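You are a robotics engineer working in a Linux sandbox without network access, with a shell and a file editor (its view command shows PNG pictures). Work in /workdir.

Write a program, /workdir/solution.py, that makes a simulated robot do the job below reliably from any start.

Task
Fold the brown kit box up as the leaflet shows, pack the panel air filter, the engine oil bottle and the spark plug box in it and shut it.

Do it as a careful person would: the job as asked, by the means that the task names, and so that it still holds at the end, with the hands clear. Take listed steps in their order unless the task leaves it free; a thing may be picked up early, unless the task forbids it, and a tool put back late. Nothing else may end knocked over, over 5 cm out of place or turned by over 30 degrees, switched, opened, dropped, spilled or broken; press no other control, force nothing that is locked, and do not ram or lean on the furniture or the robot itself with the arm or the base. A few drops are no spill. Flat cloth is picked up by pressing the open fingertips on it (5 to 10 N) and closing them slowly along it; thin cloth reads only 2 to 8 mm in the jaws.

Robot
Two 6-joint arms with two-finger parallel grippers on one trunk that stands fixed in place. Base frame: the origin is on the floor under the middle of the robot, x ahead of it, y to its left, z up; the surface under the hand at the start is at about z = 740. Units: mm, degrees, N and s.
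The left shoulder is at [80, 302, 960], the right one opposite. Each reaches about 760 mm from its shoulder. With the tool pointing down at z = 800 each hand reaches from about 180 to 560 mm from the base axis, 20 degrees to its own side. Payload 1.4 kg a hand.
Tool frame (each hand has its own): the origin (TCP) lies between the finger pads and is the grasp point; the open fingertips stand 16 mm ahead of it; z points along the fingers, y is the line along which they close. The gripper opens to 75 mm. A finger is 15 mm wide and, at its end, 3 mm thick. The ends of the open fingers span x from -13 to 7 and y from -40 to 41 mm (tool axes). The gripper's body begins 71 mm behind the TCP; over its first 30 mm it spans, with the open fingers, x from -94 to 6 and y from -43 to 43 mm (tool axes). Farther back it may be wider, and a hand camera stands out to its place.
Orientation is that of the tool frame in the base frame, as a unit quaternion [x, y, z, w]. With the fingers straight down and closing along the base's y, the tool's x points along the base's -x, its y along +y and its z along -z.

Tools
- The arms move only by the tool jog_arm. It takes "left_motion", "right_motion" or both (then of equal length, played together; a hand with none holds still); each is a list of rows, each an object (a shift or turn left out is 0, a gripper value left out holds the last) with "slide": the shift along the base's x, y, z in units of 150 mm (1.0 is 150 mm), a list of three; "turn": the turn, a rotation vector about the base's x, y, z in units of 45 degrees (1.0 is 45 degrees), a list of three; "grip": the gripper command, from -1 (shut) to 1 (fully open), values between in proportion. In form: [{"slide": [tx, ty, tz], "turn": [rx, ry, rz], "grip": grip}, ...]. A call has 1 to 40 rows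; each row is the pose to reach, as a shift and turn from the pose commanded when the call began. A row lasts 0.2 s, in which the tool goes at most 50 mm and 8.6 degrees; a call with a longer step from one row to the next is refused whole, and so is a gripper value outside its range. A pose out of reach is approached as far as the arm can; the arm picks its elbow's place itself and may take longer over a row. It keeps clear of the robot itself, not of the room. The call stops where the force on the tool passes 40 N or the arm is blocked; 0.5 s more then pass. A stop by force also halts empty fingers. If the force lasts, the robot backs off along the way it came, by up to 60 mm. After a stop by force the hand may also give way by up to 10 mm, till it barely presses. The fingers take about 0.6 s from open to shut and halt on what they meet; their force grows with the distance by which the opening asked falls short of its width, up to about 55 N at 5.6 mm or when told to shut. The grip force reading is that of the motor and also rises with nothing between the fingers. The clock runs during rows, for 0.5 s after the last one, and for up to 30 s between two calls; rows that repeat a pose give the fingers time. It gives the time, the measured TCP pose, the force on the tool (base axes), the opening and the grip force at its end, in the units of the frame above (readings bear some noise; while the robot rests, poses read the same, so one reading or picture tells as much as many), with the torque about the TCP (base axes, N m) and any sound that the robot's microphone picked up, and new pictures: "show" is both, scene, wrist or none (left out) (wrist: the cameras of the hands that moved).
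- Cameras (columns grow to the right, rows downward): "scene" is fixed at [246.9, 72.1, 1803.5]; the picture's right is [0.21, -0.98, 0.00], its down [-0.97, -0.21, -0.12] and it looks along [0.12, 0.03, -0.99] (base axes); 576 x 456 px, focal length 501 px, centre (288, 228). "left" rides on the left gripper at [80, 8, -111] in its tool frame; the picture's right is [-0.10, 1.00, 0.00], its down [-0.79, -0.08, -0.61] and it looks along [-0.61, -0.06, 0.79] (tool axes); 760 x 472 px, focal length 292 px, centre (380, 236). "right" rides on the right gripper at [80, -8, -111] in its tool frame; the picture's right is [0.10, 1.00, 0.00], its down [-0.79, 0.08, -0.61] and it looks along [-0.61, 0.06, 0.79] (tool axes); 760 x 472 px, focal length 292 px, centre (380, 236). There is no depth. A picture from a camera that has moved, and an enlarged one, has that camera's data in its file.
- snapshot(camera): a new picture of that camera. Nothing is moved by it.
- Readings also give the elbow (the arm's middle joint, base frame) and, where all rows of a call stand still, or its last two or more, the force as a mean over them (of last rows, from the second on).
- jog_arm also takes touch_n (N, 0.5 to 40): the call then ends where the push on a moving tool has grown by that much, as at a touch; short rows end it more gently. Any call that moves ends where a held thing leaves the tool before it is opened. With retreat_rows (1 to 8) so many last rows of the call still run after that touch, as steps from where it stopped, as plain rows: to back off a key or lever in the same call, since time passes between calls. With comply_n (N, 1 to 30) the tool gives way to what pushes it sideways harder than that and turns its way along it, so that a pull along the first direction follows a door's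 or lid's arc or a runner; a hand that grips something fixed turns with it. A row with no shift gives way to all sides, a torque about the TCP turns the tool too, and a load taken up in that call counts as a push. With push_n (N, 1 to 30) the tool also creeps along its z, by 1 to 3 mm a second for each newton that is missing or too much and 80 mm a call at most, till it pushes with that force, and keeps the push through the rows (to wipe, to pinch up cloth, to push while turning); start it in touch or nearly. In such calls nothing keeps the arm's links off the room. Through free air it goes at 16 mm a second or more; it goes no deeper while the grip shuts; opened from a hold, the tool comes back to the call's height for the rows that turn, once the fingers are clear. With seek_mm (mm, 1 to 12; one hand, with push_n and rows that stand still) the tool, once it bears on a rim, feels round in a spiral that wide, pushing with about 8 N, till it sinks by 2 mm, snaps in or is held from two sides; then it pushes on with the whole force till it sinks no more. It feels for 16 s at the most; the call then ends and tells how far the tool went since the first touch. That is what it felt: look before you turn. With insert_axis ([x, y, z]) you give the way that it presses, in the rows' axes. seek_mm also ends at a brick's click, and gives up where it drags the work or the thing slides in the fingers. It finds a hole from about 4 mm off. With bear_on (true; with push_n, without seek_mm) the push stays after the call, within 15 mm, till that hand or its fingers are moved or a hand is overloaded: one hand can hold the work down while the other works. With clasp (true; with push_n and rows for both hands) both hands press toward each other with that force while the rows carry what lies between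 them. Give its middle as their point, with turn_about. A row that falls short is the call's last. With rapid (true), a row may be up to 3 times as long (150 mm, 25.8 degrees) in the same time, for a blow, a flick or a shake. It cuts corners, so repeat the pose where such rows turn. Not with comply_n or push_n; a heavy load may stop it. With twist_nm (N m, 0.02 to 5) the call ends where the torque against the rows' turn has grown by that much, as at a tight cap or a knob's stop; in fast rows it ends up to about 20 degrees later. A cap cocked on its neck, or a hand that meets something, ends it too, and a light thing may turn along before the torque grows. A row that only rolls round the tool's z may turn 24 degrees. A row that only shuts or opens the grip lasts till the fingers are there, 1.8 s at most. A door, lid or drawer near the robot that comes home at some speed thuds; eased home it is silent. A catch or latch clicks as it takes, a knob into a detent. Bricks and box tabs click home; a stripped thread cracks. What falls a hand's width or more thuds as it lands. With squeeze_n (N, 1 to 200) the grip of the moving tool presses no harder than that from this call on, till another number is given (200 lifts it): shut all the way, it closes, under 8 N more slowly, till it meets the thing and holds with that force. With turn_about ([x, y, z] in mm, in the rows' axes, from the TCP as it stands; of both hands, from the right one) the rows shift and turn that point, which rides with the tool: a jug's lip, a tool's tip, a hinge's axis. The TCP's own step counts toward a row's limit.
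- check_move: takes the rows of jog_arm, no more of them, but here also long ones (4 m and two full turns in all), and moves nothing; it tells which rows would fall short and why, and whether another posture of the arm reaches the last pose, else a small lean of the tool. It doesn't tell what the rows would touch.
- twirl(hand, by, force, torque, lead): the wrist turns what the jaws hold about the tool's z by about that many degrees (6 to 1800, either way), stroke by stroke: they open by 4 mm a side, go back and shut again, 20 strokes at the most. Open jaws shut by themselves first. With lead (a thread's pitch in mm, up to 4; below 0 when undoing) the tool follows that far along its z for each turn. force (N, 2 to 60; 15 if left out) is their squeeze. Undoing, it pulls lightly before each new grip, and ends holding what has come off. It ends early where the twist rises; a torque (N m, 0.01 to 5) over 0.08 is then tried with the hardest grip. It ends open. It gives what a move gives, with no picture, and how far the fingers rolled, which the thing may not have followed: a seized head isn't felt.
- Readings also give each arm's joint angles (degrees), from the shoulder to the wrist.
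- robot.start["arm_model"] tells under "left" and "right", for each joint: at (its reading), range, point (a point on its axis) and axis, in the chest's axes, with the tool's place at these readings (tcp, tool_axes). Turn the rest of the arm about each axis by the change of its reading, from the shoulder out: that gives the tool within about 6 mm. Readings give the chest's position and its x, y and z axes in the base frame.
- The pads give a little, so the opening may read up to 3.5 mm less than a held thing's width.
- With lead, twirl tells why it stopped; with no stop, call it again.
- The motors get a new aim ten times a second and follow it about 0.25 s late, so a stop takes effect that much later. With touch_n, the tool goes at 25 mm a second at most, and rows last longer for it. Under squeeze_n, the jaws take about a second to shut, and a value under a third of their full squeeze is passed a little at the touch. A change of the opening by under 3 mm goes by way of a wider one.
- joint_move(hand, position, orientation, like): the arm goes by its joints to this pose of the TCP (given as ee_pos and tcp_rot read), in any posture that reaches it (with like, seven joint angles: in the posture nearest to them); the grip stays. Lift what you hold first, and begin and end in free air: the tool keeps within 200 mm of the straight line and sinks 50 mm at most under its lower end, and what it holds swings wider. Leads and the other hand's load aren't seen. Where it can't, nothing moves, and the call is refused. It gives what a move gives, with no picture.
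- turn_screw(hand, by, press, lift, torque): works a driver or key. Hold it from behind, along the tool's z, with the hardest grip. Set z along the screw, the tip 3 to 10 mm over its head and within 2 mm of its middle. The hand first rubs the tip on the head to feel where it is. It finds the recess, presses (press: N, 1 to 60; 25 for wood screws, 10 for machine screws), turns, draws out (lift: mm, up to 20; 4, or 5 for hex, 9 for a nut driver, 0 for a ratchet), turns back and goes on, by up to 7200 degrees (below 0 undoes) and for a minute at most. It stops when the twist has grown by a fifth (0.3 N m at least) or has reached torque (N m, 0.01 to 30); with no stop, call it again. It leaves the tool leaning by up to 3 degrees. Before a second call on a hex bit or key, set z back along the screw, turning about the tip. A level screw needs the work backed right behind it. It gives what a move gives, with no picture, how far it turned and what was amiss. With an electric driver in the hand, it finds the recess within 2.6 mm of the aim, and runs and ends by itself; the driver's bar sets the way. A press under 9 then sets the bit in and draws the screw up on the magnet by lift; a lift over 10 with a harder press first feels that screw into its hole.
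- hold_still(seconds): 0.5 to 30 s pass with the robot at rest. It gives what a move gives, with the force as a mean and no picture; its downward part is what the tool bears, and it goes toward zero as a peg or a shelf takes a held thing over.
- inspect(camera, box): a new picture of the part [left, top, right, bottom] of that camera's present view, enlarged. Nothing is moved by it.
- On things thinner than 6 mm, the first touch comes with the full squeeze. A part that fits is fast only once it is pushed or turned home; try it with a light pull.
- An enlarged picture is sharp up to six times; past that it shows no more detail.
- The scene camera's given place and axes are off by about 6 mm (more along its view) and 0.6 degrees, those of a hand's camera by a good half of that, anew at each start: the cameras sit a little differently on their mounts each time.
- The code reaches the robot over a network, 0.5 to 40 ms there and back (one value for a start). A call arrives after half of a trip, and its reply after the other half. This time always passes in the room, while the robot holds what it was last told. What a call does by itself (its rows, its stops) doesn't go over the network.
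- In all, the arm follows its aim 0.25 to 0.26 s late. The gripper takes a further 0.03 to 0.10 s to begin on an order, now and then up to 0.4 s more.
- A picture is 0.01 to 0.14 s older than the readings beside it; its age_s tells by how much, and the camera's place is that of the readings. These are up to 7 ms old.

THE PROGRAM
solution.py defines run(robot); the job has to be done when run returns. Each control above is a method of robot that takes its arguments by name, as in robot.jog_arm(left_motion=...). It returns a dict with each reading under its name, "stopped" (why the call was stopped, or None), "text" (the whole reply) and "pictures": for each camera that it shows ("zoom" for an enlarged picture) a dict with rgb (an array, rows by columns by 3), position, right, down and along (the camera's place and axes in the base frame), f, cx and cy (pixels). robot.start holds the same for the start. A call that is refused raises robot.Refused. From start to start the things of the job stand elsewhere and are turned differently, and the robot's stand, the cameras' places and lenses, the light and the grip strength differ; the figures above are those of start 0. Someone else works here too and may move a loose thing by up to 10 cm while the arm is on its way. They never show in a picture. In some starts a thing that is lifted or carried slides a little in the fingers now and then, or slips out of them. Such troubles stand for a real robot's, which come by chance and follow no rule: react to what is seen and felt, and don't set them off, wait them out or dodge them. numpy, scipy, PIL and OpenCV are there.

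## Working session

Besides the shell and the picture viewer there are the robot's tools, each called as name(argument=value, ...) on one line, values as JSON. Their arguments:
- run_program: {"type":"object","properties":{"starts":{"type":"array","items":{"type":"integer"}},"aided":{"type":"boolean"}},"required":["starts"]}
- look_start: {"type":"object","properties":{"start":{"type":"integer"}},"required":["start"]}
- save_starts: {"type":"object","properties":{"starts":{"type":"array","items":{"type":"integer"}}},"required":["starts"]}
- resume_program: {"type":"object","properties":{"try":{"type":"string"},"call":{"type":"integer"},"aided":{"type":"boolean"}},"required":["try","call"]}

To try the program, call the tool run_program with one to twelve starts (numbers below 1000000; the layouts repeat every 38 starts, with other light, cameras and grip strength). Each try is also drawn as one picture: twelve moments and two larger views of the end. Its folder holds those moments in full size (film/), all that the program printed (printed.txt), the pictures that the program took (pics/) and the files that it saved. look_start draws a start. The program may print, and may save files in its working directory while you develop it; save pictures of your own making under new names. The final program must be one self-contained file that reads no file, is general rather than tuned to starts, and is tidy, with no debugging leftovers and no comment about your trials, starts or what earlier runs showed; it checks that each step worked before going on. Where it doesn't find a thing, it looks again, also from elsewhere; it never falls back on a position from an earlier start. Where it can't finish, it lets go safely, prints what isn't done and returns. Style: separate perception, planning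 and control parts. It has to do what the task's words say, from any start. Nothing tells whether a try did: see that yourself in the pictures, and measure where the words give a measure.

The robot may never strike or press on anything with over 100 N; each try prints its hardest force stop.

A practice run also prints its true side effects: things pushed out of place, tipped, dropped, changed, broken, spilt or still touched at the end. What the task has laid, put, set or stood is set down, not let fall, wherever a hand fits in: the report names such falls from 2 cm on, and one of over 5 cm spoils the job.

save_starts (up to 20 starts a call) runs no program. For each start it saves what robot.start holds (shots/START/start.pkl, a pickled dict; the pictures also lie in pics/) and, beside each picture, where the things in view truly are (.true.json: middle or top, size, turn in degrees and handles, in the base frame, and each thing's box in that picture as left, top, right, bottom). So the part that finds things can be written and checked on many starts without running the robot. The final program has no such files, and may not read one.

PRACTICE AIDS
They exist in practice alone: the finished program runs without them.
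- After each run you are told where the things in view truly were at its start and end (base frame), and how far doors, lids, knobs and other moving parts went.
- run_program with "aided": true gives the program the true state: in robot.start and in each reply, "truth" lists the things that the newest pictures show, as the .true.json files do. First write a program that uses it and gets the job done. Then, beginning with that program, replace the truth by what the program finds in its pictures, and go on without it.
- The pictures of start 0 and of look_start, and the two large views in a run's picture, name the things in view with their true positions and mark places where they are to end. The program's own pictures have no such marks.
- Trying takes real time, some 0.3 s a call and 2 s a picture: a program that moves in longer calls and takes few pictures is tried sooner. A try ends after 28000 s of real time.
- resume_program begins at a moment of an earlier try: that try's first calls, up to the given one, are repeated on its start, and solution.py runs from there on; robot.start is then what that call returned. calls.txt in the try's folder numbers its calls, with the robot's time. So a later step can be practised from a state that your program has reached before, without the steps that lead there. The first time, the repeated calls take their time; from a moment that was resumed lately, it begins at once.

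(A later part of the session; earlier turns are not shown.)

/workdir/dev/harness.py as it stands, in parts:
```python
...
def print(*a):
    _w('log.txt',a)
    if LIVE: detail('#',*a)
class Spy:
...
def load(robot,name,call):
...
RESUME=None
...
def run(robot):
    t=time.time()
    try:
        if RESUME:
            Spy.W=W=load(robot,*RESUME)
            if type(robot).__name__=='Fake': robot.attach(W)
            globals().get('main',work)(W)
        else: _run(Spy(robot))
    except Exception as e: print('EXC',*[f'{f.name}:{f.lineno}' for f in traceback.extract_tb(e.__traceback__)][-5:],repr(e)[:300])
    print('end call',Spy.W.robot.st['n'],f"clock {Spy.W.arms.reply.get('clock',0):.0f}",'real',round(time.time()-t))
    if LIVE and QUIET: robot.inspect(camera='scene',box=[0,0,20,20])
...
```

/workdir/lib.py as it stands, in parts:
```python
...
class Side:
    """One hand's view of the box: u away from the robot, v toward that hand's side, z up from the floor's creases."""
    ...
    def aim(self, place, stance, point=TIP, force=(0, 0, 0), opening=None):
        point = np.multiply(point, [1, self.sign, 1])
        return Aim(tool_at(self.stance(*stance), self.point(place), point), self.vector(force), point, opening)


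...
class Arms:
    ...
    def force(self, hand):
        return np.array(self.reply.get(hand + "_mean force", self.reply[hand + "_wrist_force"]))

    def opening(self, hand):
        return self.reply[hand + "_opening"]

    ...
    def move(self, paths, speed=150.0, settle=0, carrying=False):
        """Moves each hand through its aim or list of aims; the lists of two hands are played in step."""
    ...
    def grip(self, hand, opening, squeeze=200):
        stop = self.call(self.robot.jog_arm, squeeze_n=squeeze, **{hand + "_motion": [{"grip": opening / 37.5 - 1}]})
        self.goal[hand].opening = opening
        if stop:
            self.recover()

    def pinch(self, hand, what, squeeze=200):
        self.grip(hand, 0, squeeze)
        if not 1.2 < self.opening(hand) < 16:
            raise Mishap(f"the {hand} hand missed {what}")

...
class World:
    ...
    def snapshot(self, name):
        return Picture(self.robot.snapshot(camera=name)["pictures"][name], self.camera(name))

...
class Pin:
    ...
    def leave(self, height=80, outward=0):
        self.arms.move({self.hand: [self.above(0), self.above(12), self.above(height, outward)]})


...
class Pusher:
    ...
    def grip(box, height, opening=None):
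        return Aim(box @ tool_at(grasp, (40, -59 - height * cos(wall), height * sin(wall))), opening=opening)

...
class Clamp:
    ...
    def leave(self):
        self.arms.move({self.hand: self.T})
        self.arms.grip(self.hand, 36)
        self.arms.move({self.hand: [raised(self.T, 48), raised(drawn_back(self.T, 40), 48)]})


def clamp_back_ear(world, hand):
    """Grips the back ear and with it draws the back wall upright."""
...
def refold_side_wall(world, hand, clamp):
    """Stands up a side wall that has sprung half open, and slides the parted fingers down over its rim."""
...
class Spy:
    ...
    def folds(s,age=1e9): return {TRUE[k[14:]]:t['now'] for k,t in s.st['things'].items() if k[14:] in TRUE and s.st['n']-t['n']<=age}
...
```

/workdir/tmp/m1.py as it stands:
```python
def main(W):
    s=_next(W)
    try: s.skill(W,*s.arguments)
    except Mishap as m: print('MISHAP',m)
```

```bash
cd /workdir && grep -m1 "roll the left" runs/090_start{7,1,37}/log.txt runs/087_start{13,6}/log.txt; n=$(grep -m1 "roll the left" runs/090_start7/log.txt | cut -d' ' -f1); ./dt 090_start7 $n 329 | cut -c1-170
```

```text
runs/090_start7/log.txt:276 374s roll the left side wall over
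runs/090_start1/log.txt:350 449s roll the left side wall over
runs/090_start37/log.txt:307 413s roll the left side wall over
runs/087_start13/log.txt:290 412s roll the left side wall over
runs/087_start6/log.txt:282 385s roll the left side wall over
277 clamp_back_ear SW r[29 84 104]F[3 -3 1]o0.0 
278 clamp_back_ear r[35 84 30]F[3 -2 0]o10.1 
279 clamp_back_ear r[35 85 30]F[-1 1 -2]o2.6 RBe=96 x=434 y=8
280 clamp_back_ear r[25 85 17]F[-2 2 0]o2.6 B=87 RFe=100 x=437
281 clamp_back_ear r[25 86 17]F[-1 1 0]o1.9 
282 fsw r[24 86 17]F[0 -1 -8]o1.9 B=82
283 right_front_wall SW l[-66 92 104]F[1 -1 -1]o0.0 r[24 86 17]F[1 1 -7]o1.9 yaw=-92
284 right_front_wall l[-61 42 32]F[3 -2 -4]o7.2 r[24 86 17]F[1 0 -8]o1.9 F=81 x=435
285 right_front_wall l[-57 40 33]F[1 0 -4]o2.4 r[24 86 17]F[1 0 -8]o1.9 F=90 y=6 yaw=-90
286 right_front_wall l[-58 40 32]F[-1 0 -2]o39.6 r[24 86 17]F[1 0 -8]o1.9 F=83
287 right_front_wall l[-59 93 103]F[0 1 1]o39.6 r[24 86 17]F[0 0 -8]o1.9 
288 get_under_side_wall SW l[-1 249 60]F[-1 -1 -2]o39.6 r[24 86 17]F[2 -1 -8]o1.9 
290 get_under_side_wall l[1 240 10]F[0 0 -1]o0.0 r[23 90 30]F[-2 2 0]o1.9 RBe=90 B=78 Ro=2 x=442 y=10 z=756 yaw=-97 tilt=5
291 get_under_side_wall l[1 200 11]F[1 1 -1]o0.0 r[24 91 30]F[-3 1 1]o1.9 Lo=2
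292 get_under_side_wall l[1 200 11]F[1 0 0]o0.0 r[24 85 18]F[4 -3 -9]o2.2 RBe=92 B=83 Lo=11 Lt=6 Li=5 x=444 z=742 tilt=1
# change 0.18
294 roll_side_wall l[-1 85 103]F[-3 0 2]o0.0 r[24 84 18]F[0 -2 -6]o1.9 RBe=106 Lo=86 x=422 y=-5 yaw=-81
295 roll_side_wall l[-2 73 90]F[0 -2 -4]o18.0 r[25 85 18]F[-1 1 -6]o2.2 LBe=104 Lo=92 LFe=106 Lt=16 Li=13
296 roll_side_wall l[-2 74 68]F[2 0 -4]o51.8 r[25 86 18]F[-1 2 -6]o2.2 LBe=106 Lt=51 x=419 y=-9 yaw=-79
297 roll_side_wall l[0 73 50]F[3 -1 -4]o55.7 r[25 88 17]F[-2 1 -6]o2.2 LBe=100 LFe=102 Lt=74 Li=33
298 roll_side_wall l[6 69 44]F[3 -1 -5]o48.0 r[25 88 17]F[-1 2 -7]o2.2 LBe=96 Lo=89 LFe=96 Lt=71 Li=47
299 roll_side_wall l[7 74 30]F[1 0 -4]o28.8 r[24 86 18]F[2 -1 -5]o2.2 LBe=91 LFe=91 Lt=79 Li=73
 STOP 300 stopped in row 2 (left hand): the held thing left the tool
300 roll_side_wall l[11 81 33]F[-1 1 0]o15.8 r[26 86 20]F[-1 0 0]o1.9 LBe=89 LFe=89 Lt=67 Li=102 x=422 y=-3 yaw=-81
301 seat_tabs l[13 86 33]F[-3 1 0]o9.1 r[25 83 19]F[3 1 -2]o1.9 RBe=103 Lt=70 Li=110 y=2 yaw=-83
302 seat_tabs l[11 91 37]F[-10 5 7]o9.1 r[23 79 19]F[6 3 -5]o2.2 x=420 y=8 z=745
303 seat_tabs l[10 91 37]F[-5 3 5]o9.6 r[23 79 19]F[5 2 -4]o2.2 Lt=68 Li=112
304 seat_tabs l[11 90 22]F[0 -2 -15]o9.6 r[23 81 19]F[4 1 -4]o2.2 y=5 z=742
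305 seat_tabs l[-3 85 11]F[0 0 -6]o19.7 r[23 82 19]F[2 1 -2]o2.2 Lt=64 Li=108 x=417 y=1 yaw=-80
306 seat_tabs l[-1 86 32]F[0 0 3]o19.7 r[25 81 19]F[2 1 -1]o2.2 Lt=61 Li=105 x=419 y=3 z=744
307 seat_tabs l[5 92 35]F[-3 1 2]o9.1 r[24 78 19]F[4 1 -4]o2.2 Lt=66 Li=114 x=423 y=10 yaw=-84
308 seat_tabs l[6 92 35]F[-5 3 6]o8.9 r[24 78 19]F[5 2 -3]o2.2 RBe=101
309 seat_tabs l[5 92 35]F[-6 3 4]o9.1 r[24 78 19]F[4 2 -3]o2.2 
310 seat_tabs l[9 90 23]F[7 -3 -22]o8.9 r[24 82 19]F[2 0 -2]o1.9 x=425 y=6 z=741
311 seat_tabs l[-4 87 11]F[2 -1 -8]o19.9 r[24 82 19]F[1 0 -2]o1.9 Lt=64 Li=107
312 seat_tabs l[-2 88 31]F[-3 4 2]o19.9 r[25 82 19]F[1 0 -1]o2.2 Lt=60 Li=105 x=427 y=8 z=744 yaw=-86
313 seat_tabs l[0 91 32]F[-3 2 0]o8.6 r[25 81 19]F[2 0 -2]o2.2 RBe=99 Lt=64 Li=116 x=429
314 seat_tabs l[1 91 33]F[-5 2 0]o8.4 r[25 81 19]F[3 1 -4]o2.2 y=10
315 seat_tabs l[1 91 33]F[-3 1 1]o8.6 r[25 81 19]F[2 0 -3]o2.2 
 STOP 316 stopped in row 8 (left hand): the force on the tool passed its limit at 40 N (the readings are from after the 
316 seat_tabs l[1 93 24]F[5 -2 -17]o8.4 r[24 82 19]F[2 0 -1]o1.9 z=742
317 seat_tabs l[-3 92 18]F[1 0 -6]o20.6 r[24 82 19]F[1 0 0]o1.9 Li=107
318 seat_tabs l[-1 89 32]F[0 -1 3]o19.9 r[24 81 19]F[0 0 0]o2.2 RFe=102 Lt=60 Li=104 z=744 yaw=-88
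319 seat_tabs l[1 87 76]F[4 -2 0]o19.7 r[25 81 19]F[0 1 0]o1.9 Lo=51 Lt=41 Li=69 x=427 y=7 yaw=-85
320 press_rim l[-29 119 130]F[-2 1 0]o0.0 r[24 82 19]F[0 0 -1]o1.9 Lt=38 z=742
321 leave l[-29 119 130]F[-2 2 0]o0.0 r[26 84 19]F[0 1 0]o1.9 x=431 yaw=-88
322 leave l[-29 119 130]F[-1 1 0]o0.0 r[25 86 18]F[-1 1 0]o36.0 B=78 LFe=100
323 leave l[-29 119 130]F[-1 1 0]o0.0 r[-1 83 96]F[-3 3 1]o36.0 
324 rest SW r[-2 82 96]F[-2 1 1]o36.0 
325 rest SW LBe=100
326 rest r[-183 362 258]F[0 1 1]o0.0 
# 329 444s roll the left side wall over
```

```bash
cd /workdir && python3 - <<'E'
import re
s=open('dev/harness.py').read()
s=s.replace("""            Spy.W=W=load(robot,*RESUME)
""","""            which=RESUME
            if isinstance(RESUME,list):
                b=[t for t in robot.start['truth'] if t['name']=='brown kit box'][0]
                def gap(r):
                    import zlib
                    f=open(f'/workdir/runs/{r[0]}/ck.pkl','rb');n=-1
                    while n<r[1]: n,d=pickle.load(f)
                    t=pickle.loads(zlib.decompress(d))[0]['things']['brown kit box']
                    return np.abs(np.subtract(t['centre'],b['centre'])).sum()+abs(t['yaw']-b['yaw'])
                which=min(RESUME,key=gap);print('resume',which,round(gap(which),1))
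            Spy.W=W=load(robot,*which)
""")
open('dev/harness.py','w').write(s)
E
./ed <<'E'
sub("world.snapshot(clamp.hand)) > 0.3:","world.snapshot(clamp.hand)) > 0.15:")
E
./mk 'USE_TRUTH=False;RESUME=[("090_start7",276),("090_start1",350),("087_start13",290),("087_start6",282),("090_start37",307)]' tmp/m1.py
```

```text
(no output)
```

resume_program(try="090_start7", call=276, aided=true)

```text
start 7: the program ran to its end; ended at 395 s after 18 calls; force stops 0; side effects: kit box right back ear is still touched; kit box left inner is still touched; picture: runs/095_start7/film.png
truly, at the start (base frame, mm): brown kit box middle [501.0, -46.0, 741.0], turned 132.0 degrees; panel air filter middle [500.0, 211.0, 750.0], turned -121.0 degrees; brown kit box inside top [498.0, -49.0, 743.0], turned 132.0 degrees; engine oil bottle middle [520.0, -410.0, 752.0], turned 129.0 degrees; spark plug box middle [371.0, 252.0, 752.0], turned -92.0 degrees; brown kit box right lid wing middle [302.0, -88.0, 741.0], turned to 0.0 degrees (shut 90.0, open 0.0); brown kit box lid middle [372.0, -163.0, 741.0], turned to -0.0 degrees (shut 90.0, open 0.0); brown kit box right inner wall middle [376.0, 92.0, 741.0], turned to 0.0 degrees (shut 90.0, open 0.0); brown kit box tuck flap middle [311.0, -219.0, 741.0], turned to -0.0 degrees (shut 90.0, open 0.0); brown kit box right wall top middle [397.0, 69.0, 741.0], turned to 0.0 degrees (shut 90.0, open 0.0); brown kit box right back ear middle [359.0, -18.0, 741.0], turned to 0.0 degrees (shut 90.0, open 0.0); brown kit box back wall middle [436.0, -105.0, 741.0], turned to -0.0 degrees (shut 90.0, open 0.0); brown kit box right outer wall middle [419.0, 45.0, 741.0], turned to -0.0 degrees (shut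 90.0, open 0.0); brown kit box right front ear middle [487.0, 98.0, 741.0], turned to -0.0 degrees (shut 90.0, open 0.0); brown kit box left lid wing middle [441.0, -241.0, 741.0], turned to 0.0 degrees (shut 90.0, open 0.0); brown kit box left back ear middle [515.0, -190.0, 741.0], turned to 0.0 degrees (shut 90.0, open 0.0)
truly, at the end (base frame, mm): brown kit box middle [442.0, 7.0, 742.0], turned -94.0 degrees; panel air filter middle [586.0, 267.0, 750.0], turned 177.0 degrees; brown kit box inside top [446.0, 6.0, 743.0], turned -94.0 degrees; engine oil bottle middle [503.0, -523.0, 752.0], turned 167.0 degrees; spark plug box middle [414.0, 456.0, 752.0], turned -168.0 degrees; brown kit box right back ear middle [472.0, -84.0, 772.0], turned to 93.0 degrees (shut 90.0, open 0.0); brown kit box left inner wall middle [457.0, 190.0, 763.0], turned to 4.8 degrees (shut 90.0, open 0.0); brown kit box right outer wall middle [433.0, -115.0, 742.0], turned to 0.8 degrees (shut 90.0, open 0.0); brown kit box right front ear middle [399.0, -76.0, 773.0], turned to 99.8 degrees (shut 90.0, open 0.0); brown kit box left wall top middle [454.0, 160.0, 752.0], turned to 5.4 degrees (shut 90.0, open 0.0); brown kit box right wall top middle [430.0, -148.0, 743.0], turned to 0.6 degrees (shut 90.0, open 0.0); brown kit box left outer wall middle [452.0, 128.0, 747.0], turned to 9.4 degrees (shut 90.0, open 0.0); brown kit box back wall middle [505.0, 2.0, 770.0], turned to 82.8 degrees (shut 90.0, open 0.0); brown kit box right inner wall middle [428.0, -179.0, 744.0], turned to 0.4 degrees (shut 90.0, open 0.0); brown kit box right lid wing middle [509.0, -102.0, 857.0], turned to 0.1 degrees (shut 90.0, open 0.0); brown kit box front wall middle [380.0, 12.0, 771.0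], turned to 83.1 degrees (shut 90.0, open 0.0)
truly, parts that move: brown kit box right lid wing turns from 90 (shut) to 0 (open) degrees: 0 at the start, 0 to 0.2 on the way, 0.1 at the end; brown kit box lid turns from 90 (shut) to 0 (open) degrees: -0 at the start, -26.6 to 53.2 on the way, -1.2 at the end; brown kit box right inner wall turns from 90 (shut) to 0 (open) degrees: 0 at the start, 0 to 0.4 on the way, 0.4 at the end; brown kit box tuck flap turns from 90 (shut) to 0 (open) degrees: -0 at the start, -1.2 to 6.4 on the way, -1.1 at the end; brown kit box right wall top turns from 90 (shut) to 0 (open) degrees: 0 at the start, 0 to 0.6 on the way, 0.6 at the end; brown kit box right back ear turns from 90 (shut) to 0 (open) degrees: 0 at the start, -7 to 172 on the way, 93 at the end; brown kit box back wall turns from 90 (shut) to 0 (open) degrees: -0 at the start, -0 to 139.1 on the way, 82.8 at the end; brown kit box right outer wall turns from 90 (shut) to 0 (open) degrees: -0 at the start, -0 to 1.9 on the way, 0.8 at the end
```

resume_program(try="090_start1", call=350, aided=true)

```text
start 1: the program ran to its end; ended at 495 s after 35 calls; force stops 1, the hardest at 45 N; side effects: none; picture: runs/096_start1/film.png
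truly, at the start (base frame, mm): brown kit box middle [417.0, -51.0, 741.0], turned 91.0 degrees; panel air filter middle [596.0, 143.0, 750.0], turned -24.0 degrees; brown kit box inside top [413.0, -51.0, 743.0], turned 91.0 degrees; engine oil bottle middle [429.0, -459.0, 752.0], turned -24.0 degrees; spark plug box middle [413.0, 407.0, 752.0], turned -27.0 degrees; brown kit box right back ear middle [329.0, 64.0, 741.0], turned to 0.0 degrees (shut 90.0, open 0.0); brown kit box right inner wall middle [415.0, 136.0, 741.0], turned to 0.0 degrees (shut 90.0, open 0.0); brown kit box right wall top middle [415.0, 104.0, 741.0], turned to 0.0 degrees (shut 90.0, open 0.0); brown kit box right lid wing middle [240.0, 50.0, 741.0], turned to 0.0 degrees (shut 90.0, open 0.0); brown kit box back wall middle [328.0, -52.0, 741.0], turned to -0.0 degrees (shut 90.0, open 0.0); brown kit box left back ear middle [331.0, -168.0, 741.0], turned to 0.0 degrees (shut 90.0, open 0.0); brown kit box right outer wall middle [415.0, 72.0, 741.0], turned to -0.0 degrees (shut 90.0, open 0.0); brown kit box left lid wing middle [242.0, -156.0, 741.0], turned to 0.0 degrees (shut 90.0, open 0.0); brown kit box lid middle [242.0, -53.0, 741.0], turned to -0.0 degrees (shut 90.0, open 0.0); brown kit box left outer wall middle [418.0, -173.0, 741.0], turned to -0.0 degrees (shut 90.0, open 0.0); brown kit box left wall top middle [418.0, -206.0, 741.0], turned to 0.0 degrees (shut 90.0, open 0.0)
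truly, at the end (base frame, mm): brown kit box middle [426.0, -2.0, 741.0], turned -90.0 degrees; panel air filter middle [585.0, 258.0, 750.0], turned -1.0 degrees; brown kit box inside top [430.0, -2.0, 743.0], turned -90.0 degrees; engine oil bottle middle [421.0, -528.0, 752.0], turned -16.0 degrees; spark plug box middle [418.0, 449.0, 752.0], turned 12.0 degrees; brown kit box right front ear middle [389.0, -86.0, 771.0], turned to 101.7 degrees (shut 90.0, open 0.0); brown kit box right lid wing middle [494.0, -105.0, 858.0], turned to 0.0 degrees (shut 90.0, open 0.0); brown kit box right back ear middle [460.0, -88.0, 771.0], turned to 97.4 degrees (shut 90.0, open 0.0); brown kit box left wall top middle [426.0, 88.0, 799.0], turned to 92.8 degrees (shut 90.0, open 0.0); brown kit box left lid wing middle [495.0, 101.0, 858.0], turned to -0.0 degrees (shut 90.0, open 0.0); brown kit box right outer wall middle [425.0, -124.0, 742.0], turned to 0.6 degrees (shut 90.0, open 0.0); brown kit box lid middle [495.0, -2.0, 857.0], turned to -1.5 degrees (shut 90.0, open 0.0); brown kit box left front ear middle [391.0, 88.0, 771.0], turned to 89.5 degrees (shut 90.0, open 0.0); brown kit box front wall middle [364.0, -2.0, 770.0], turned to 85.3 degrees (shut 90.0, open 0.0); brown kit box left outer wall middle [426.0, 92.0, 771.0], turned to 89.5 degrees (shut 90.0, open 0.0); brown kit box left inner wall middle [426.0, 85.0, 771.0], turned to 86.5 degrees (shut 90.0, open 0.0)
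truly, parts that move: brown kit box right back ear turns from 90 (shut) to 0 (open) degrees: 0 at the start, -7 to 172 on the way, 97.4 at the end; brown kit box right inner wall turns from 90 (shut) to 0 (open) degrees: 0 at the start, 0 to 0.4 on the way, 0.4 at the end; brown kit box right wall top turns from 90 (shut) to 0 (open) degrees: 0 at the start, 0 to 0.7 on the way, 0.6 at the end; brown kit box right lid wing turns from 90 (shut) to 0 (open) degrees: 0 at the start, 0 to 0 on the way, 0 at the end; brown kit box back wall turns from 90 (shut) to 0 (open) degrees: -0 at the start, -0 to 138.9 on the way, 85.7 at the end; brown kit box left back ear turns from 90 (shut) to 0 (open) degrees: 0 at the start, -4.1 to 170.9 on the way, 89.5 at the end; brown kit box right outer wall turns from 90 (shut) to 0 (open) degrees: -0 at the start, -0 to 2 on the way, 0.6 at the end; brown kit box left lid wing turns from 90 (shut) to 0 (open) degrees: 0 at the start, 0 to 0.1 on the way, -0 at the end
```

```bash
cd /workdir && ./dt 095_start7 277 329 | cut -c1-150; cat runs/095*/log.txt; ./dt 096_start1 350 400 | cut -c1-150
```

```text
277 clamp_back_ear SW r[29 85 104]F[3 -3 0]o0.0 
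278 clamp_back_ear r[35 85 30]F[0 0 0]o10.1 
279 clamp_back_ear r[34 85 30]F[0 0 -2]o2.6 RBe=97
280 clamp_back_ear r[25 85 17]F[-2 0 0]o2.6 B=87 x=436
281 clamp_back_ear r[24 85 17]F[-2 2 0]o2.2 RFe=100
282 fsw r[24 87 17]F[3 -2 -8]o2.2 B=83
283 right_front_wall SW l[-65 92 105]F[1 -1 0]o0.0 r[24 87 17]F[0 1 -8]o2.2 
284 right_front_wall l[-61 42 32]F[3 -3 -5]o7.2 r[24 87 17]F[0 1 -7]o2.2 F=82
285 right_front_wall l[-58 40 33]F[3 -2 -4]o2.4 r[24 87 17]F[1 0 -8]o2.2 F=90 x=434
286 right_front_wall l[-58 41 32]F[1 -1 -3]o39.6 r[24 87 17]F[1 0 -8]o2.2 F=83
287 right_front_wall l[-59 93 103]F[-3 1 1]o39.6 r[24 87 17]F[1 0 -8]o2.2 
288 get_under_side_wall SW l[-1 250 59]F[2 2 -2]o39.6 r[24 87 17]F[2 -2 -7]o2.2 
290 get_under_side_wall l[0 239 9]F[0 0 0]o0.0 r[25 90 30]F[-1 1 0]o1.9 RBe=91 B=79 Ro=2 x=441 y=9 z=757 yaw=-95 tilt=5
291 get_under_side_wall l[1 200 11]F[2 1 0]o0.0 r[25 92 30]F[-1 1 1]o2.2 RBe=93 y=4
292 get_under_side_wall l[1 200 11]F[1 0 -1]o0.0 r[24 88 17]F[1 -1 -9]o2.2 B=83 Lo=9 Lt=5 Li=5 y=7 z=742 tilt=0
# change 0.17
# MISHAP the box has turned in the grip
# end call 293 clock 394 real 46
resume ('090_start7', 276) 0.0
 change 0.17
MISHAP the box has turned in the grip
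end call 293 clock 394 real 46
351 clamp_back_ear SW r[29 84 103]F[4 -3 0]o0.0 
352 clamp_back_ear r[32 87 27]F[-1 1 0]o10.0 
353 clamp_back_ear r[32 86 28]F[0 0 -1]o2.8 RBe=97
354 clamp_back_ear r[23 85 16]F[-2 1 0]o2.8 B=90
355 clamp_back_ear r[23 85 16]F[0 -1 0]o2.0 z=743
356 fsw r[22 87 15]F[2 1 -9]o2.1 B=85 RFe=100 y=0
357 right_front_wall SW l[-67 93 103]F[2 0 0]o0.0 r[22 87 15]F[1 0 -6]o2.1 
358 right_front_wall l[-61 43 30]F[0 1 -1]o8.9 r[22 86 15]F[1 -1 -7]o2.1 F=84
359 right_front_wall l[-59 42 30]F[2 0 -1]o2.4 r[22 86 15]F[1 -1 -7]o2.0 F=89
360 right_front_wall l[-59 42 30]F[1 -1 -1]o40.4 r[22 86 15]F[1 0 -8]o2.0 F=84
361 right_front_wall l[-62 92 105]F[-1 0 1]o40.4 r[22 86 15]F[1 -1 -6]o2.1 
362 get_under_side_wall SW l[-1 250 59]F[-1 0 0]o40.4 r[22 86 15]F[1 0 -7]o2.1 
364 get_under_side_wall l[-2 241 10]F[0 -1 -1]o0.0 r[24 88 30]F[-2 1 0]o2.0 RBe=94 B=82 Ro=2 x=430 z=759 yaw=-93 tilt=6
365 get_under_side_wall l[0 199 10]F[-1 0 0]o0.0 r[24 88 30]F[-2 1 -1]o2.0 
366 get_under_side_wall l[0 199 10]F[0 1 -1]o0.0 r[22 86 15]F[0 -1 -8]o2.1 B=85 Lo=10 Lt=5 Li=5 z=741 tilt=0
# change 0.05
368 roll_side_wall l[-2 83 103]F[1 -2 1]o0.0 r[21 83 15]F[-3 0 -6]o2.0 Lo=91 Lt=11 Li=9 RFe=102 x=428 y=2
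369 roll_side_wall l[-2 73 91]F[1 -2 -4]o18.0 r[22 84 15]F[0 0 -6]o2.1 RBe=96 LBe=105 Lt=31 Li=13
370 roll_side_wall l[-1 74 68]F[2 -1 -2]o52.0 r[22 85 16]F[-2 2 -8]o2.1 LBe=102 Lt=61 x=426 yaw=-91
371 roll_side_wall l[-1 74 49]F[1 -1 -3]o55.2 r[22 87 15]F[0 0 -6]o2.1 Lo=89 Lt=80 Li=24 LFe=104
372 roll_side_wall l[0 75 41]F[2 -2 -4]o48.2 r[22 87 15]F[1 -1 -5]o2.1 Lo=91 Lt=75 Li=44 LFe=101
373 roll_side_wall l[3 82 29]F[1 0 -5]o26.9 r[22 87 15]F[0 1 -8]o2.1 LBe=94 Lt=93 Li=57 LFe=93 y=0
374 roll_side_wall l[3 85 30]F[-1 0 1]o16.9 r[23 87 15]F[0 0 -8]o2.1 LBe=92 Lt=82 Li=84 RFe=104
375 seat_tabs l[2 87 30]F[1 -2 0]o8.7 r[23 88 15]F[0 0 -7]o2.1 LBe=90 Lt=69 Li=111 LFe=90 y=-3
376 seat_tabs l[-1 89 32]F[-4 4 5]o8.7 r[23 87 15]F[1 0 -7]o2.1 y=-1
377 seat_tabs l[-1 89 32]F[-1 1 5]o8.7 r[23 87 15]F[0 0 -7]o2.1 
# NOTE 378 heard click, click
 STOP 378 stopped in row 8 (left hand): the force on the tool passed its limit at 45 N (the readings are from after the 
378 seat_tabs l[1 90 26]F[5 -2 -16]o9.0 r[24 86 17]F[-1 0 -1]o2.0 Lt=80 Li=100 RFe=102
379 seat_tabs l[-4 92 21]F[1 0 -5]o19.9 r[24 86 17]F[0 0 0]o2.0 
380 seat_tabs l[-2 91 75]F[3 -2 -1]o19.9 r[24 86 17]F[0 0 0]o2.0 
381 press_rim l[-30 121 128]F[-2 2 0]o0.0 r[24 86 17]F[-1 0 0]o2.0 Lt=93
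382 leave l[-30 121 128]F[-2 1 0]o0.0 r[24 85 17]F[-1 0 0]o2.0 
383 leave l[-30 121 128]F[-2 1 0]o0.0 r[24 85 18]F[-1 1 2]o36.0 
384 leave l[-30 121 128]F[-2 0 0]o0.0 r[-4 81 93]F[-3 2 0]o36.0 Li=86
# end call 384 clock 495 real 142
```

```bash
cd /workdir && cat runs/094*/detail.txt | cut -c1-170 | tail -42
```

```text
337 refold_side_wall l[-1 78 49]F[2 -3 -2]o43.7 r[26 87 18]F[-1 0 -6]o1.9 Lo=84 Lt=41 Li=71 y=5
338 refold_side_wall l[-4 88 55]F[-2 0 0]o24.2 r[26 87 18]F[-1 0 -6]o1.9 RBe=99 Lo=82 LFe=90 Lt=45 Li=76 x=427 y=3 yaw=-86
339 refold_side_wall l[-2 85 51]F[3 -2 -1]o21.6 r[26 87 18]F[0 0 -6]o1.9 LBe=94 Lo=86 Lt=50 Li=85
340 refold_side_wall l[0 84 44]F[2 -2 -1]o21.6 r[26 87 18]F[-1 1 -8]o1.9 LBe=92 Lo=88 Lt=58 Li=92
341 refold_side_wall l[2 84 37]F[1 0 -3]o21.6 r[26 87 18]F[0 0 -8]o1.9 Lt=60 Li=97
342 refold_side_wall l[2 85 32]F[1 0 -2]o16.3 r[26 87 18]F[1 -2 -8]o1.9 LBe=90 Lo=90 Lt=63 Li=104
# rolled F=83.1 B=87.6 o=89.7 t=63.0 i=104.5 Fe=89.5 Be=89.6 op 16.3 Fz 1.5 0
343 main l[1 87 30]F[0 0 -1]o9.1 r[26 87 19]F[1 0 -8]o1.9 Lt=72 Li=108
# pinch 8 F=83.1 B=87.5 o=90.3 t=71.7 i=108.4 Fe=89.9 Be=89.8 op 9.1 Fz 1.46 0
344 main l[4 89 21]F[7 0 -21]o9.1 r[26 87 18]F[0 -1 -7]o1.9 
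# stroke F=83.1 B=87.4 o=90.2 t=72.2 i=108.0 Fe=89.8 Be=89.8 op 9.1 Fz 21.2 0
345 main l[-4 89 13]F[1 1 -7]o14.4 r[26 87 18]F[1 -1 -8]o1.9 Lt=68
# open F=83.1 B=87.4 o=89.8 t=68.3 i=108.7 Fe=89.5 Be=89.5 op 14.4 Fz 6.61 0
346 main l[-1 87 31]F[1 2 3]o14.4 r[26 87 18]F[-1 -1 -8]o1.9 Lt=63 x=429 y=5
# up F=83.1 B=89.1 o=89.5 t=63.0 i=108.6 Fe=89.5 Be=89.5 op 14.4 Fz -3.4 0
347 main l[-1 89 32]F[-1 2 3]o9.1 r[26 87 18]F[1 0 -8]o1.9 Lt=66 Li=114
# pinch 14 F=83.1 B=88.9 o=90.2 t=65.8 i=114.1 Fe=89.7 Be=89.7 op 9.1 Fz -2.95 0
348 main l[-1 89 16]F[2 1 -10]o9.1 r[26 87 18]F[0 1 -6]o1.9 Lt=68 Li=112
# stroke F=83.1 B=87.4 o=90.1 t=67.6 i=112.4 Fe=89.6 Be=89.6 op 9.1 Fz 10.3 0
349 main l[-4 88 14]F[0 1 -4]o14.2 r[26 87 18]F[1 0 -9]o1.9 Lt=66 Li=109
# open F=83.1 B=87.4 o=89.7 t=65.7 i=108.8 Fe=89.5 Be=89.5 op 14.2 Fz 3.73 0
350 main l[-3 86 31]F[-1 0 3]o14.4 r[26 87 18]F[0 0 -8]o1.9 B=91 Lt=62 z=745 tilt=4
# up F=83.1 B=91.0 o=89.6 t=62.4 i=109.9 Fe=89.5 Be=89.5 op 14.4 Fz -3.3 0
351 main l[-4 88 31]F[-1 1 2]o8.4 r[26 87 18]F[0 0 -8]o1.9 Lt=65 Li=115
# pinch 20 F=83.1 B=90.8 o=90.2 t=65.2 i=114.7 Fe=89.8 Be=89.8 op 8.4 Fz -2.5 0
 STOP 352 stopped in row 7 (left hand): the force on the tool passed its limit at 40 N (the readings are from after the 
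352 main l[-4 89 24]F[8 -4 -16]o8.4 r[28 87 21]F[0 0 -2]o1.9 RBe=97 B=88 z=742 yaw=-88 tilt=0
# stroke F=83.1 B=87.5 o=90.4 t=63.6 i=116.1 Fe=90.0 Be=89.9 op 8.4 Fz 16.2 0
353 main l[-6 88 20]F[2 0 -5]o14.4 r[28 86 20]F[0 0 -2]o1.9 Li=109
# open F=83.1 B=87.5 o=89.6 t=64.0 i=109.3 Fe=89.5 Be=89.5 op 14.4 Fz 5.07 0
354 main l[-6 92 29]F[0 1 2]o13.9 r[28 85 20]F[1 0 -1]o1.9 Lt=62 x=433 y=9
# up F=83.1 B=87.5 o=89.6 t=62.5 i=109.9 Fe=89.5 Be=89.5 op 13.9 Fz -2.1 0
355 main l[-7 93 29]F[1 0 0]o8.6 r[28 85 20]F[0 0 -1]o1.9 Lt=64 Li=116
# pinch 28 F=83.1 B=87.6 o=90.3 t=64.3 i=115.5 Fe=89.8 Be=89.8 op 8.6 Fz -0.3 0
356 main l[-7 94 18]F[11 -3 -27]o8.6 r[28 86 20]F[-1 0 -1]o1.9 Lt=66 Li=114
# stroke F=83.1 B=87.4 o=90.4 t=65.6 i=114.2 Fe=90.0 Be=90.0 op 8.6 Fz 27.1 0
# NOTE 357 left hand out of reach, approached as far as the arm can row 1 (row 1: the arm can't take that pose from this posture; short by 0.0 mm and 3.0 degr
357 main l[-4 91 22]F[1 0 -1]o13.9 r[28 86 20]F[1 0 -2]o1.9 RBe=95 Lt=64 Li=110 yaw=-90
# open F=83.1 B=87.5 o=89.7 t=64.5 i=109.7 Fe=89.5 Be=89.5 op 13.9 Fz 0.53 0
358 main l[-7 91 27]F[-2 3 2]o13.9 r[28 85 20]F[0 0 -2]o1.9 
# up F=82.8 B=87.6 o=89.6 t=63.1 i=109.6 Fe=89.5 Be=89.5 op 13.9 Fz -1.9 0
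# end call 358 clock 484 real 75
```

```bash
cd /workdir && ./ed <<'E'
sub("world.snapshot(clamp.hand)) > 0.15:","world.snapshot(clamp.hand)) > 0.28:")
E
cat > tmp/m2.py <<'E'
def main(W):
    A=W.arms;h='left';side=Side(W.box,h);o=Side(W.box,'right');A.clicks=0
    def say(t):
        f=W.robot.folds();print(t,*[f"{k}={f[n]:.1f}" for k,n in (('F','front'),('B','back'),('o',h+' outer'),('t',h+' rim'),('i',h+' inner'),('Fe',h+' front ear'),('Be',h+' back ear'))],'op',A.opening(h),'Fz',A.force(h)[2],A.force('right')[2],A.clicks)
    clamp=clamp_back_ear(W,'right');refold_side_wall(W,h,clamp);say('rolled')
    A.move({h:side.aim((-12,89,32),(50,0),opening=15)},speed=80);say('repose')
    A.pinch(h,'wall',8);say('pinch')
    clamp.leave();say('left')
    def thumb(v,z,f=0): return o.aim((0,v,z),(20,55,0,-20),force=(0,0,-f),opening=0)
    A.move({'right':[thumb(40,95),thumb(-90,75)]});say('over')
    for f in (0,8,15,22,28):
        A.move({'right':thumb(-90,62,f)},speed=60);say(f'press {f}')
    A.move({'right':[thumb(-90,62),thumb(-90,75),thumb(40,95)]});say('off')
    A.grip(h,20);say('open')
E
./mk 'USE_TRUTH=False;RESUME=("090_start7",329)' tmp/m2.py
```

```text
(no output)
```

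resume_program(try="090_start7", call=329, aided=true)

```text
start 7: the program ran to its end; ended at 486 s after 27 calls; force stops 0; side effects: kit box left side is still touched; kit box left inner is still touched; picture: runs/097_start7/film.png
truly, at the start (base frame, mm): brown kit box middle [501.0, -46.0, 741.0], turned 132.0 degrees; panel air filter middle [500.0, 211.0, 750.0], turned -121.0 degrees; brown kit box inside top [498.0, -49.0, 743.0], turned 132.0 degrees; engine oil bottle middle [520.0, -410.0, 752.0], turned 129.0 degrees; spark plug box middle [371.0, 252.0, 752.0], turned -92.0 degrees; brown kit box right lid wing middle [302.0, -88.0, 741.0], turned to 0.0 degrees (shut 90.0, open 0.0); brown kit box lid middle [372.0, -163.0, 741.0], turned to -0.0 degrees (shut 90.0, open 0.0); brown kit box right inner wall middle [376.0, 92.0, 741.0], turned to 0.0 degrees (shut 90.0, open 0.0); brown kit box tuck flap middle [311.0, -219.0, 741.0], turned to -0.0 degrees (shut 90.0, open 0.0); brown kit box right wall top middle [397.0, 69.0, 741.0], turned to 0.0 degrees (shut 90.0, open 0.0); brown kit box right back ear middle [359.0, -18.0, 741.0], turned to 0.0 degrees (shut 90.0, open 0.0); brown kit box back wall middle [436.0, -105.0, 741.0], turned to -0.0 degrees (shut 90.0, open 0.0); brown kit box right outer wall middle [419.0, 45.0, 741.0], turned to -0.0 degrees (shut 90.0, open 0.0); brown kit box right front ear middle [487.0, 98.0, 741.0], turned to -0.0 degrees (shut 90.0, open 0.0); brown kit box left lid wing middle [441.0, -241.0, 741.0], turned to 0.0 degrees (shut 90.0, open 0.0); brown kit box left back ear middle [515.0, -190.0, 741.0], turned to 0.0 degrees (shut 90.0, open 0.0)
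truly, at the end (base frame, mm): brown kit box middle [417.0, 10.0, 742.0], turned -88.0 degrees; panel air filter middle [586.0, 267.0, 750.0], turned 177.0 degrees; brown kit box inside top [421.0, 10.0, 743.0], turned -88.0 degrees; engine oil bottle middle [503.0, -523.0, 752.0], turned 167.0 degrees; spark plug box middle [414.0, 456.0, 752.0], turned -168.0 degrees; brown kit box left inner wall middle [414.0, 88.0, 776.0], turned to 99.0 degrees (shut 90.0, open 0.0); brown kit box left wall top middle [414.0, 101.0, 801.0], turned to 61.6 degrees (shut 90.0, open 0.0); brown kit box left outer wall middle [414.0, 103.0, 771.0], turned to 88.7 degrees (shut 90.0, open 0.0); brown kit box left front ear middle [377.0, 98.0, 772.0], turned to 89.3 degrees (shut 90.0, open 0.0); brown kit box left back ear middle [450.0, 101.0, 772.0], turned to 89.3 degrees (shut 90.0, open 0.0); brown kit box right back ear middle [458.0, -74.0, 772.0], turned to 100.9 degrees (shut 90.0, open 0.0); brown kit box right lid wing middle [500.0, -91.0, 856.0], turned to -1.4 degrees (shut 90.0, open 0.0); brown kit box right front ear middle [384.0, -77.0, 772.0], turned to 100.7 degrees (shut 90.0, open 0.0); brown kit box lid middle [495.0, 13.0, 855.0], turned to -4.5 degrees (shut 90.0, open 0.0); brown kit box front wall middle [355.0, 7.0, 770.0], turned to 83.0 degrees (shut 90.0, open 0.0); brown kit box back wall middle [480.0, 12.0, 770.0], turned to 82.8 degrees (shut 90.0, open 0.0)
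truly, parts that move: brown kit box right lid wing turns from 90 (shut) to 0 (open) degrees: 0 at the start, -1.4 to 0.1 on the way, -1.4 at the end; brown kit box lid turns from 90 (shut) to 0 (open) degrees: -0 at the start, -8.5 to -0 on the way, -4.5 at the end; brown kit box right inner wall turns from 90 (shut) to 0 (open) degrees: 0 at the start, 0 to 0.4 on the way, 0.4 at the end; brown kit box tuck flap turns from 90 (shut) to 0 (open) degrees: -0 at the start, -1 to -0 on the way, -1 at the end; brown kit box right wall top turns from 90 (shut) to 0 (open) degrees: 0 at the start, 0 to 0.6 on the way, 0.6 at the end; brown kit box right back ear turns from 90 (shut) to 0 (open) degrees: 0 at the start, 0 to 102.1 on the way, 100.9 at the end; brown kit box back wall turns from 90 (shut) to 0 (open) degrees: -0 at the start, -0 to 92.2 on the way, 82.8 at the end; brown kit box right outer wall turns from 90 (shut) to 0 (open) degrees: -0 at the start, -0 to 0.8 on the way, 0.6 at the end
```

```bash
cd /workdir && cat runs/097*/detail.txt | cut -c1-190 | tail -26
```

```text
# rolled F=83.1 B=87.6 o=89.8 t=64.3 i=107.4 Fe=89.8 Be=89.8 op 13.9 Fz 2.3 7.3 0
343 main l[-11 83 34]F[-2 2 2]o15.6 r[26 87 19]F[0 0 -7]o1.9 RBe=102 x=423 y=0 yaw=-83
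# repose F=83.1 B=87.6 o=89.4 t=62.6 i=107.6 Fe=89.4 Be=89.5 op 15.6 Fz -2.3 6.7 0
344 main l[-10 85 35]F[-2 2 0]o9.8 r[26 86 19]F[1 0 -8]o1.9 Li=115 y=2
# pinch F=83.1 B=87.6 o=90.2 t=64.3 i=115.4 Fe=89.7 Be=89.7 op 9.8 Fz -0.29 8.21 0
345 leave l[-10 87 35]F[-3 2 -1]o9.6 r[28 85 21]F[4 -3 -3]o1.9 y=4
346 leave l[-10 88 35]F[-1 2 0]o9.1 r[27 85 20]F[1 0 -1]o36.0 x=418 yaw=-88
347 leave l[-10 88 35]F[-2 2 0]o9.1 r[-2 82 96]F[-2 2 1]o36.0 
# left F=83.1 B=87.0 o=90.2 t=64.3 i=115.5 Fe=89.8 Be=89.8 op 9.1 Fz 0.0 -0.8 0
348 main l[-10 88 35]F[-1 2 0]o9.1 r[1 -88 76]F[3 -2 -2]o0.0 lid=-5 B=83
# over F=83.0 B=82.9 o=90.2 t=64.2 i=115.6 Fe=89.8 Be=89.8 op 9.1 Fz -0.5 1.6 0
349 main l[-10 88 35]F[-1 0 0]o9.1 r[1 -90 64]F[2 -2 -2]o0.0 lid=-8
# press 0 F=83.0 B=82.5 o=90.2 t=64.2 i=115.6 Fe=89.8 Be=89.8 op 9.1 Fz -0.1 2.2 0
350 main l[-11 88 34]F[-2 2 0]o9.1 r[1 -88 59]F[0 -1 -9]o0.0 
# press 8 F=83.0 B=82.5 o=90.2 t=64.2 i=115.6 Fe=89.8 Be=89.8 op 9.1 Fz -0.2 8.7 0
351 main l[-11 89 34]F[-2 1 0]o9.1 r[-1 -88 56]F[0 -1 -15]o0.0 
# press 15 F=83.0 B=82.6 o=90.2 t=64.9 i=114.9 Fe=89.7 Be=89.7 op 9.1 Fz 0.1 15.0 0
352 main l[-11 89 34]F[-2 0 0]o9.1 r[-2 -86 52]F[2 -3 -22]o0.0 Lt=68 Li=112
# press 22 F=83.0 B=82.7 o=90.0 t=67.8 i=112.2 Fe=89.6 Be=89.6 op 9.1 Fz 0.3 22.2 0
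353 main l[-11 88 34]F[-3 0 0]o9.1 r[-4 -84 45]F[-1 -1 -24]o0.0 Lt=70 Li=110
# press 28 F=83.0 B=82.8 o=90.0 t=70.1 i=109.9 Fe=89.6 Be=89.6 op 9.1 Fz 0.4 23.5 0
354 main l[-11 89 35]F[-1 0 0]o9.1 r[0 40 94]F[-2 0 2]o0.0 lid=-5 y=6
# off F=83.0 B=83.0 o=89.9 t=69.8 i=110.3 Fe=89.6 Be=89.6 op 9.1 Fz 0.0 -1.7 0
355 main l[-11 88 35]F[-1 0 0]o20.4 r[0 40 94]F[-2 1 2]o0.0 Lt=62 Li=99 y=10
# open F=83.0 B=82.8 o=88.7 t=61.6 i=99.0 Fe=89.3 Be=89.3 op 20.4 Fz -0.02 -1.61 0
# end call 355 clock 486 real 90
```

```bash
cd /workdir && ls runs/097_start7/film; grep -n "35[0-4]" runs/097_start7/calls.txt | cut -c1-100 | tail -5
```

```text
00_444s.png
01_444s.png
02_444s.png
03_468s.png
04_468s.png
05_468s.png
06_468s.png
07_468s.png
08_468s.png
09_486s.png
10_486s.png
11_486s.png
350:350 474.9 s jog_arm
351:351 475.8 s jog_arm
352:352 476.8 s jog_arm
353:353 477.5 s jog_arm
354:354 480.0 s jog_arm
```

View /workdir/runs/097_start7/film.png

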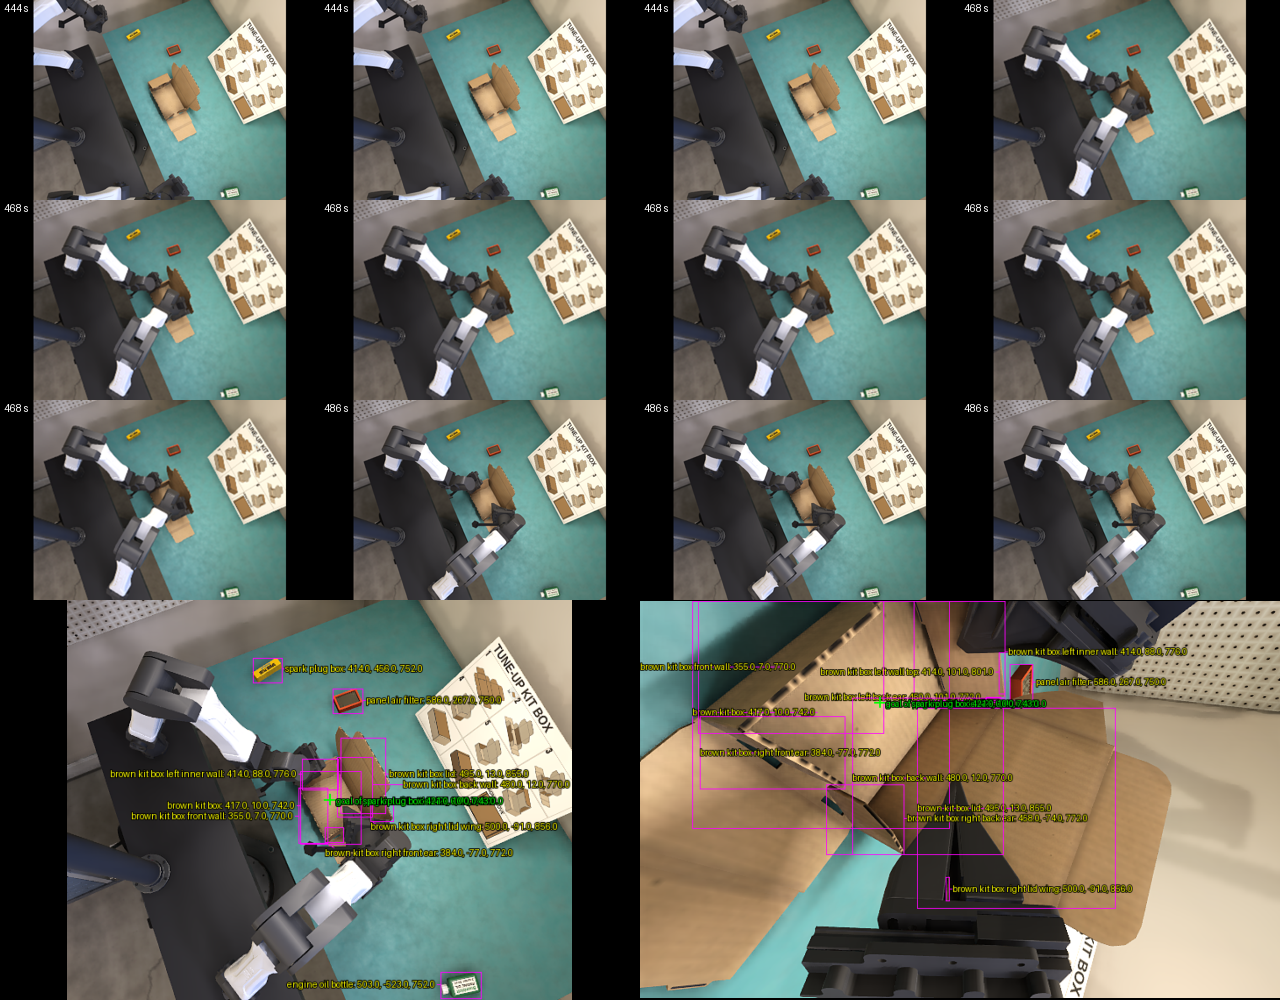

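```bash
cd /workdir && ./mk 'USE_TRUTH=False'
```

```text
(no output)
```

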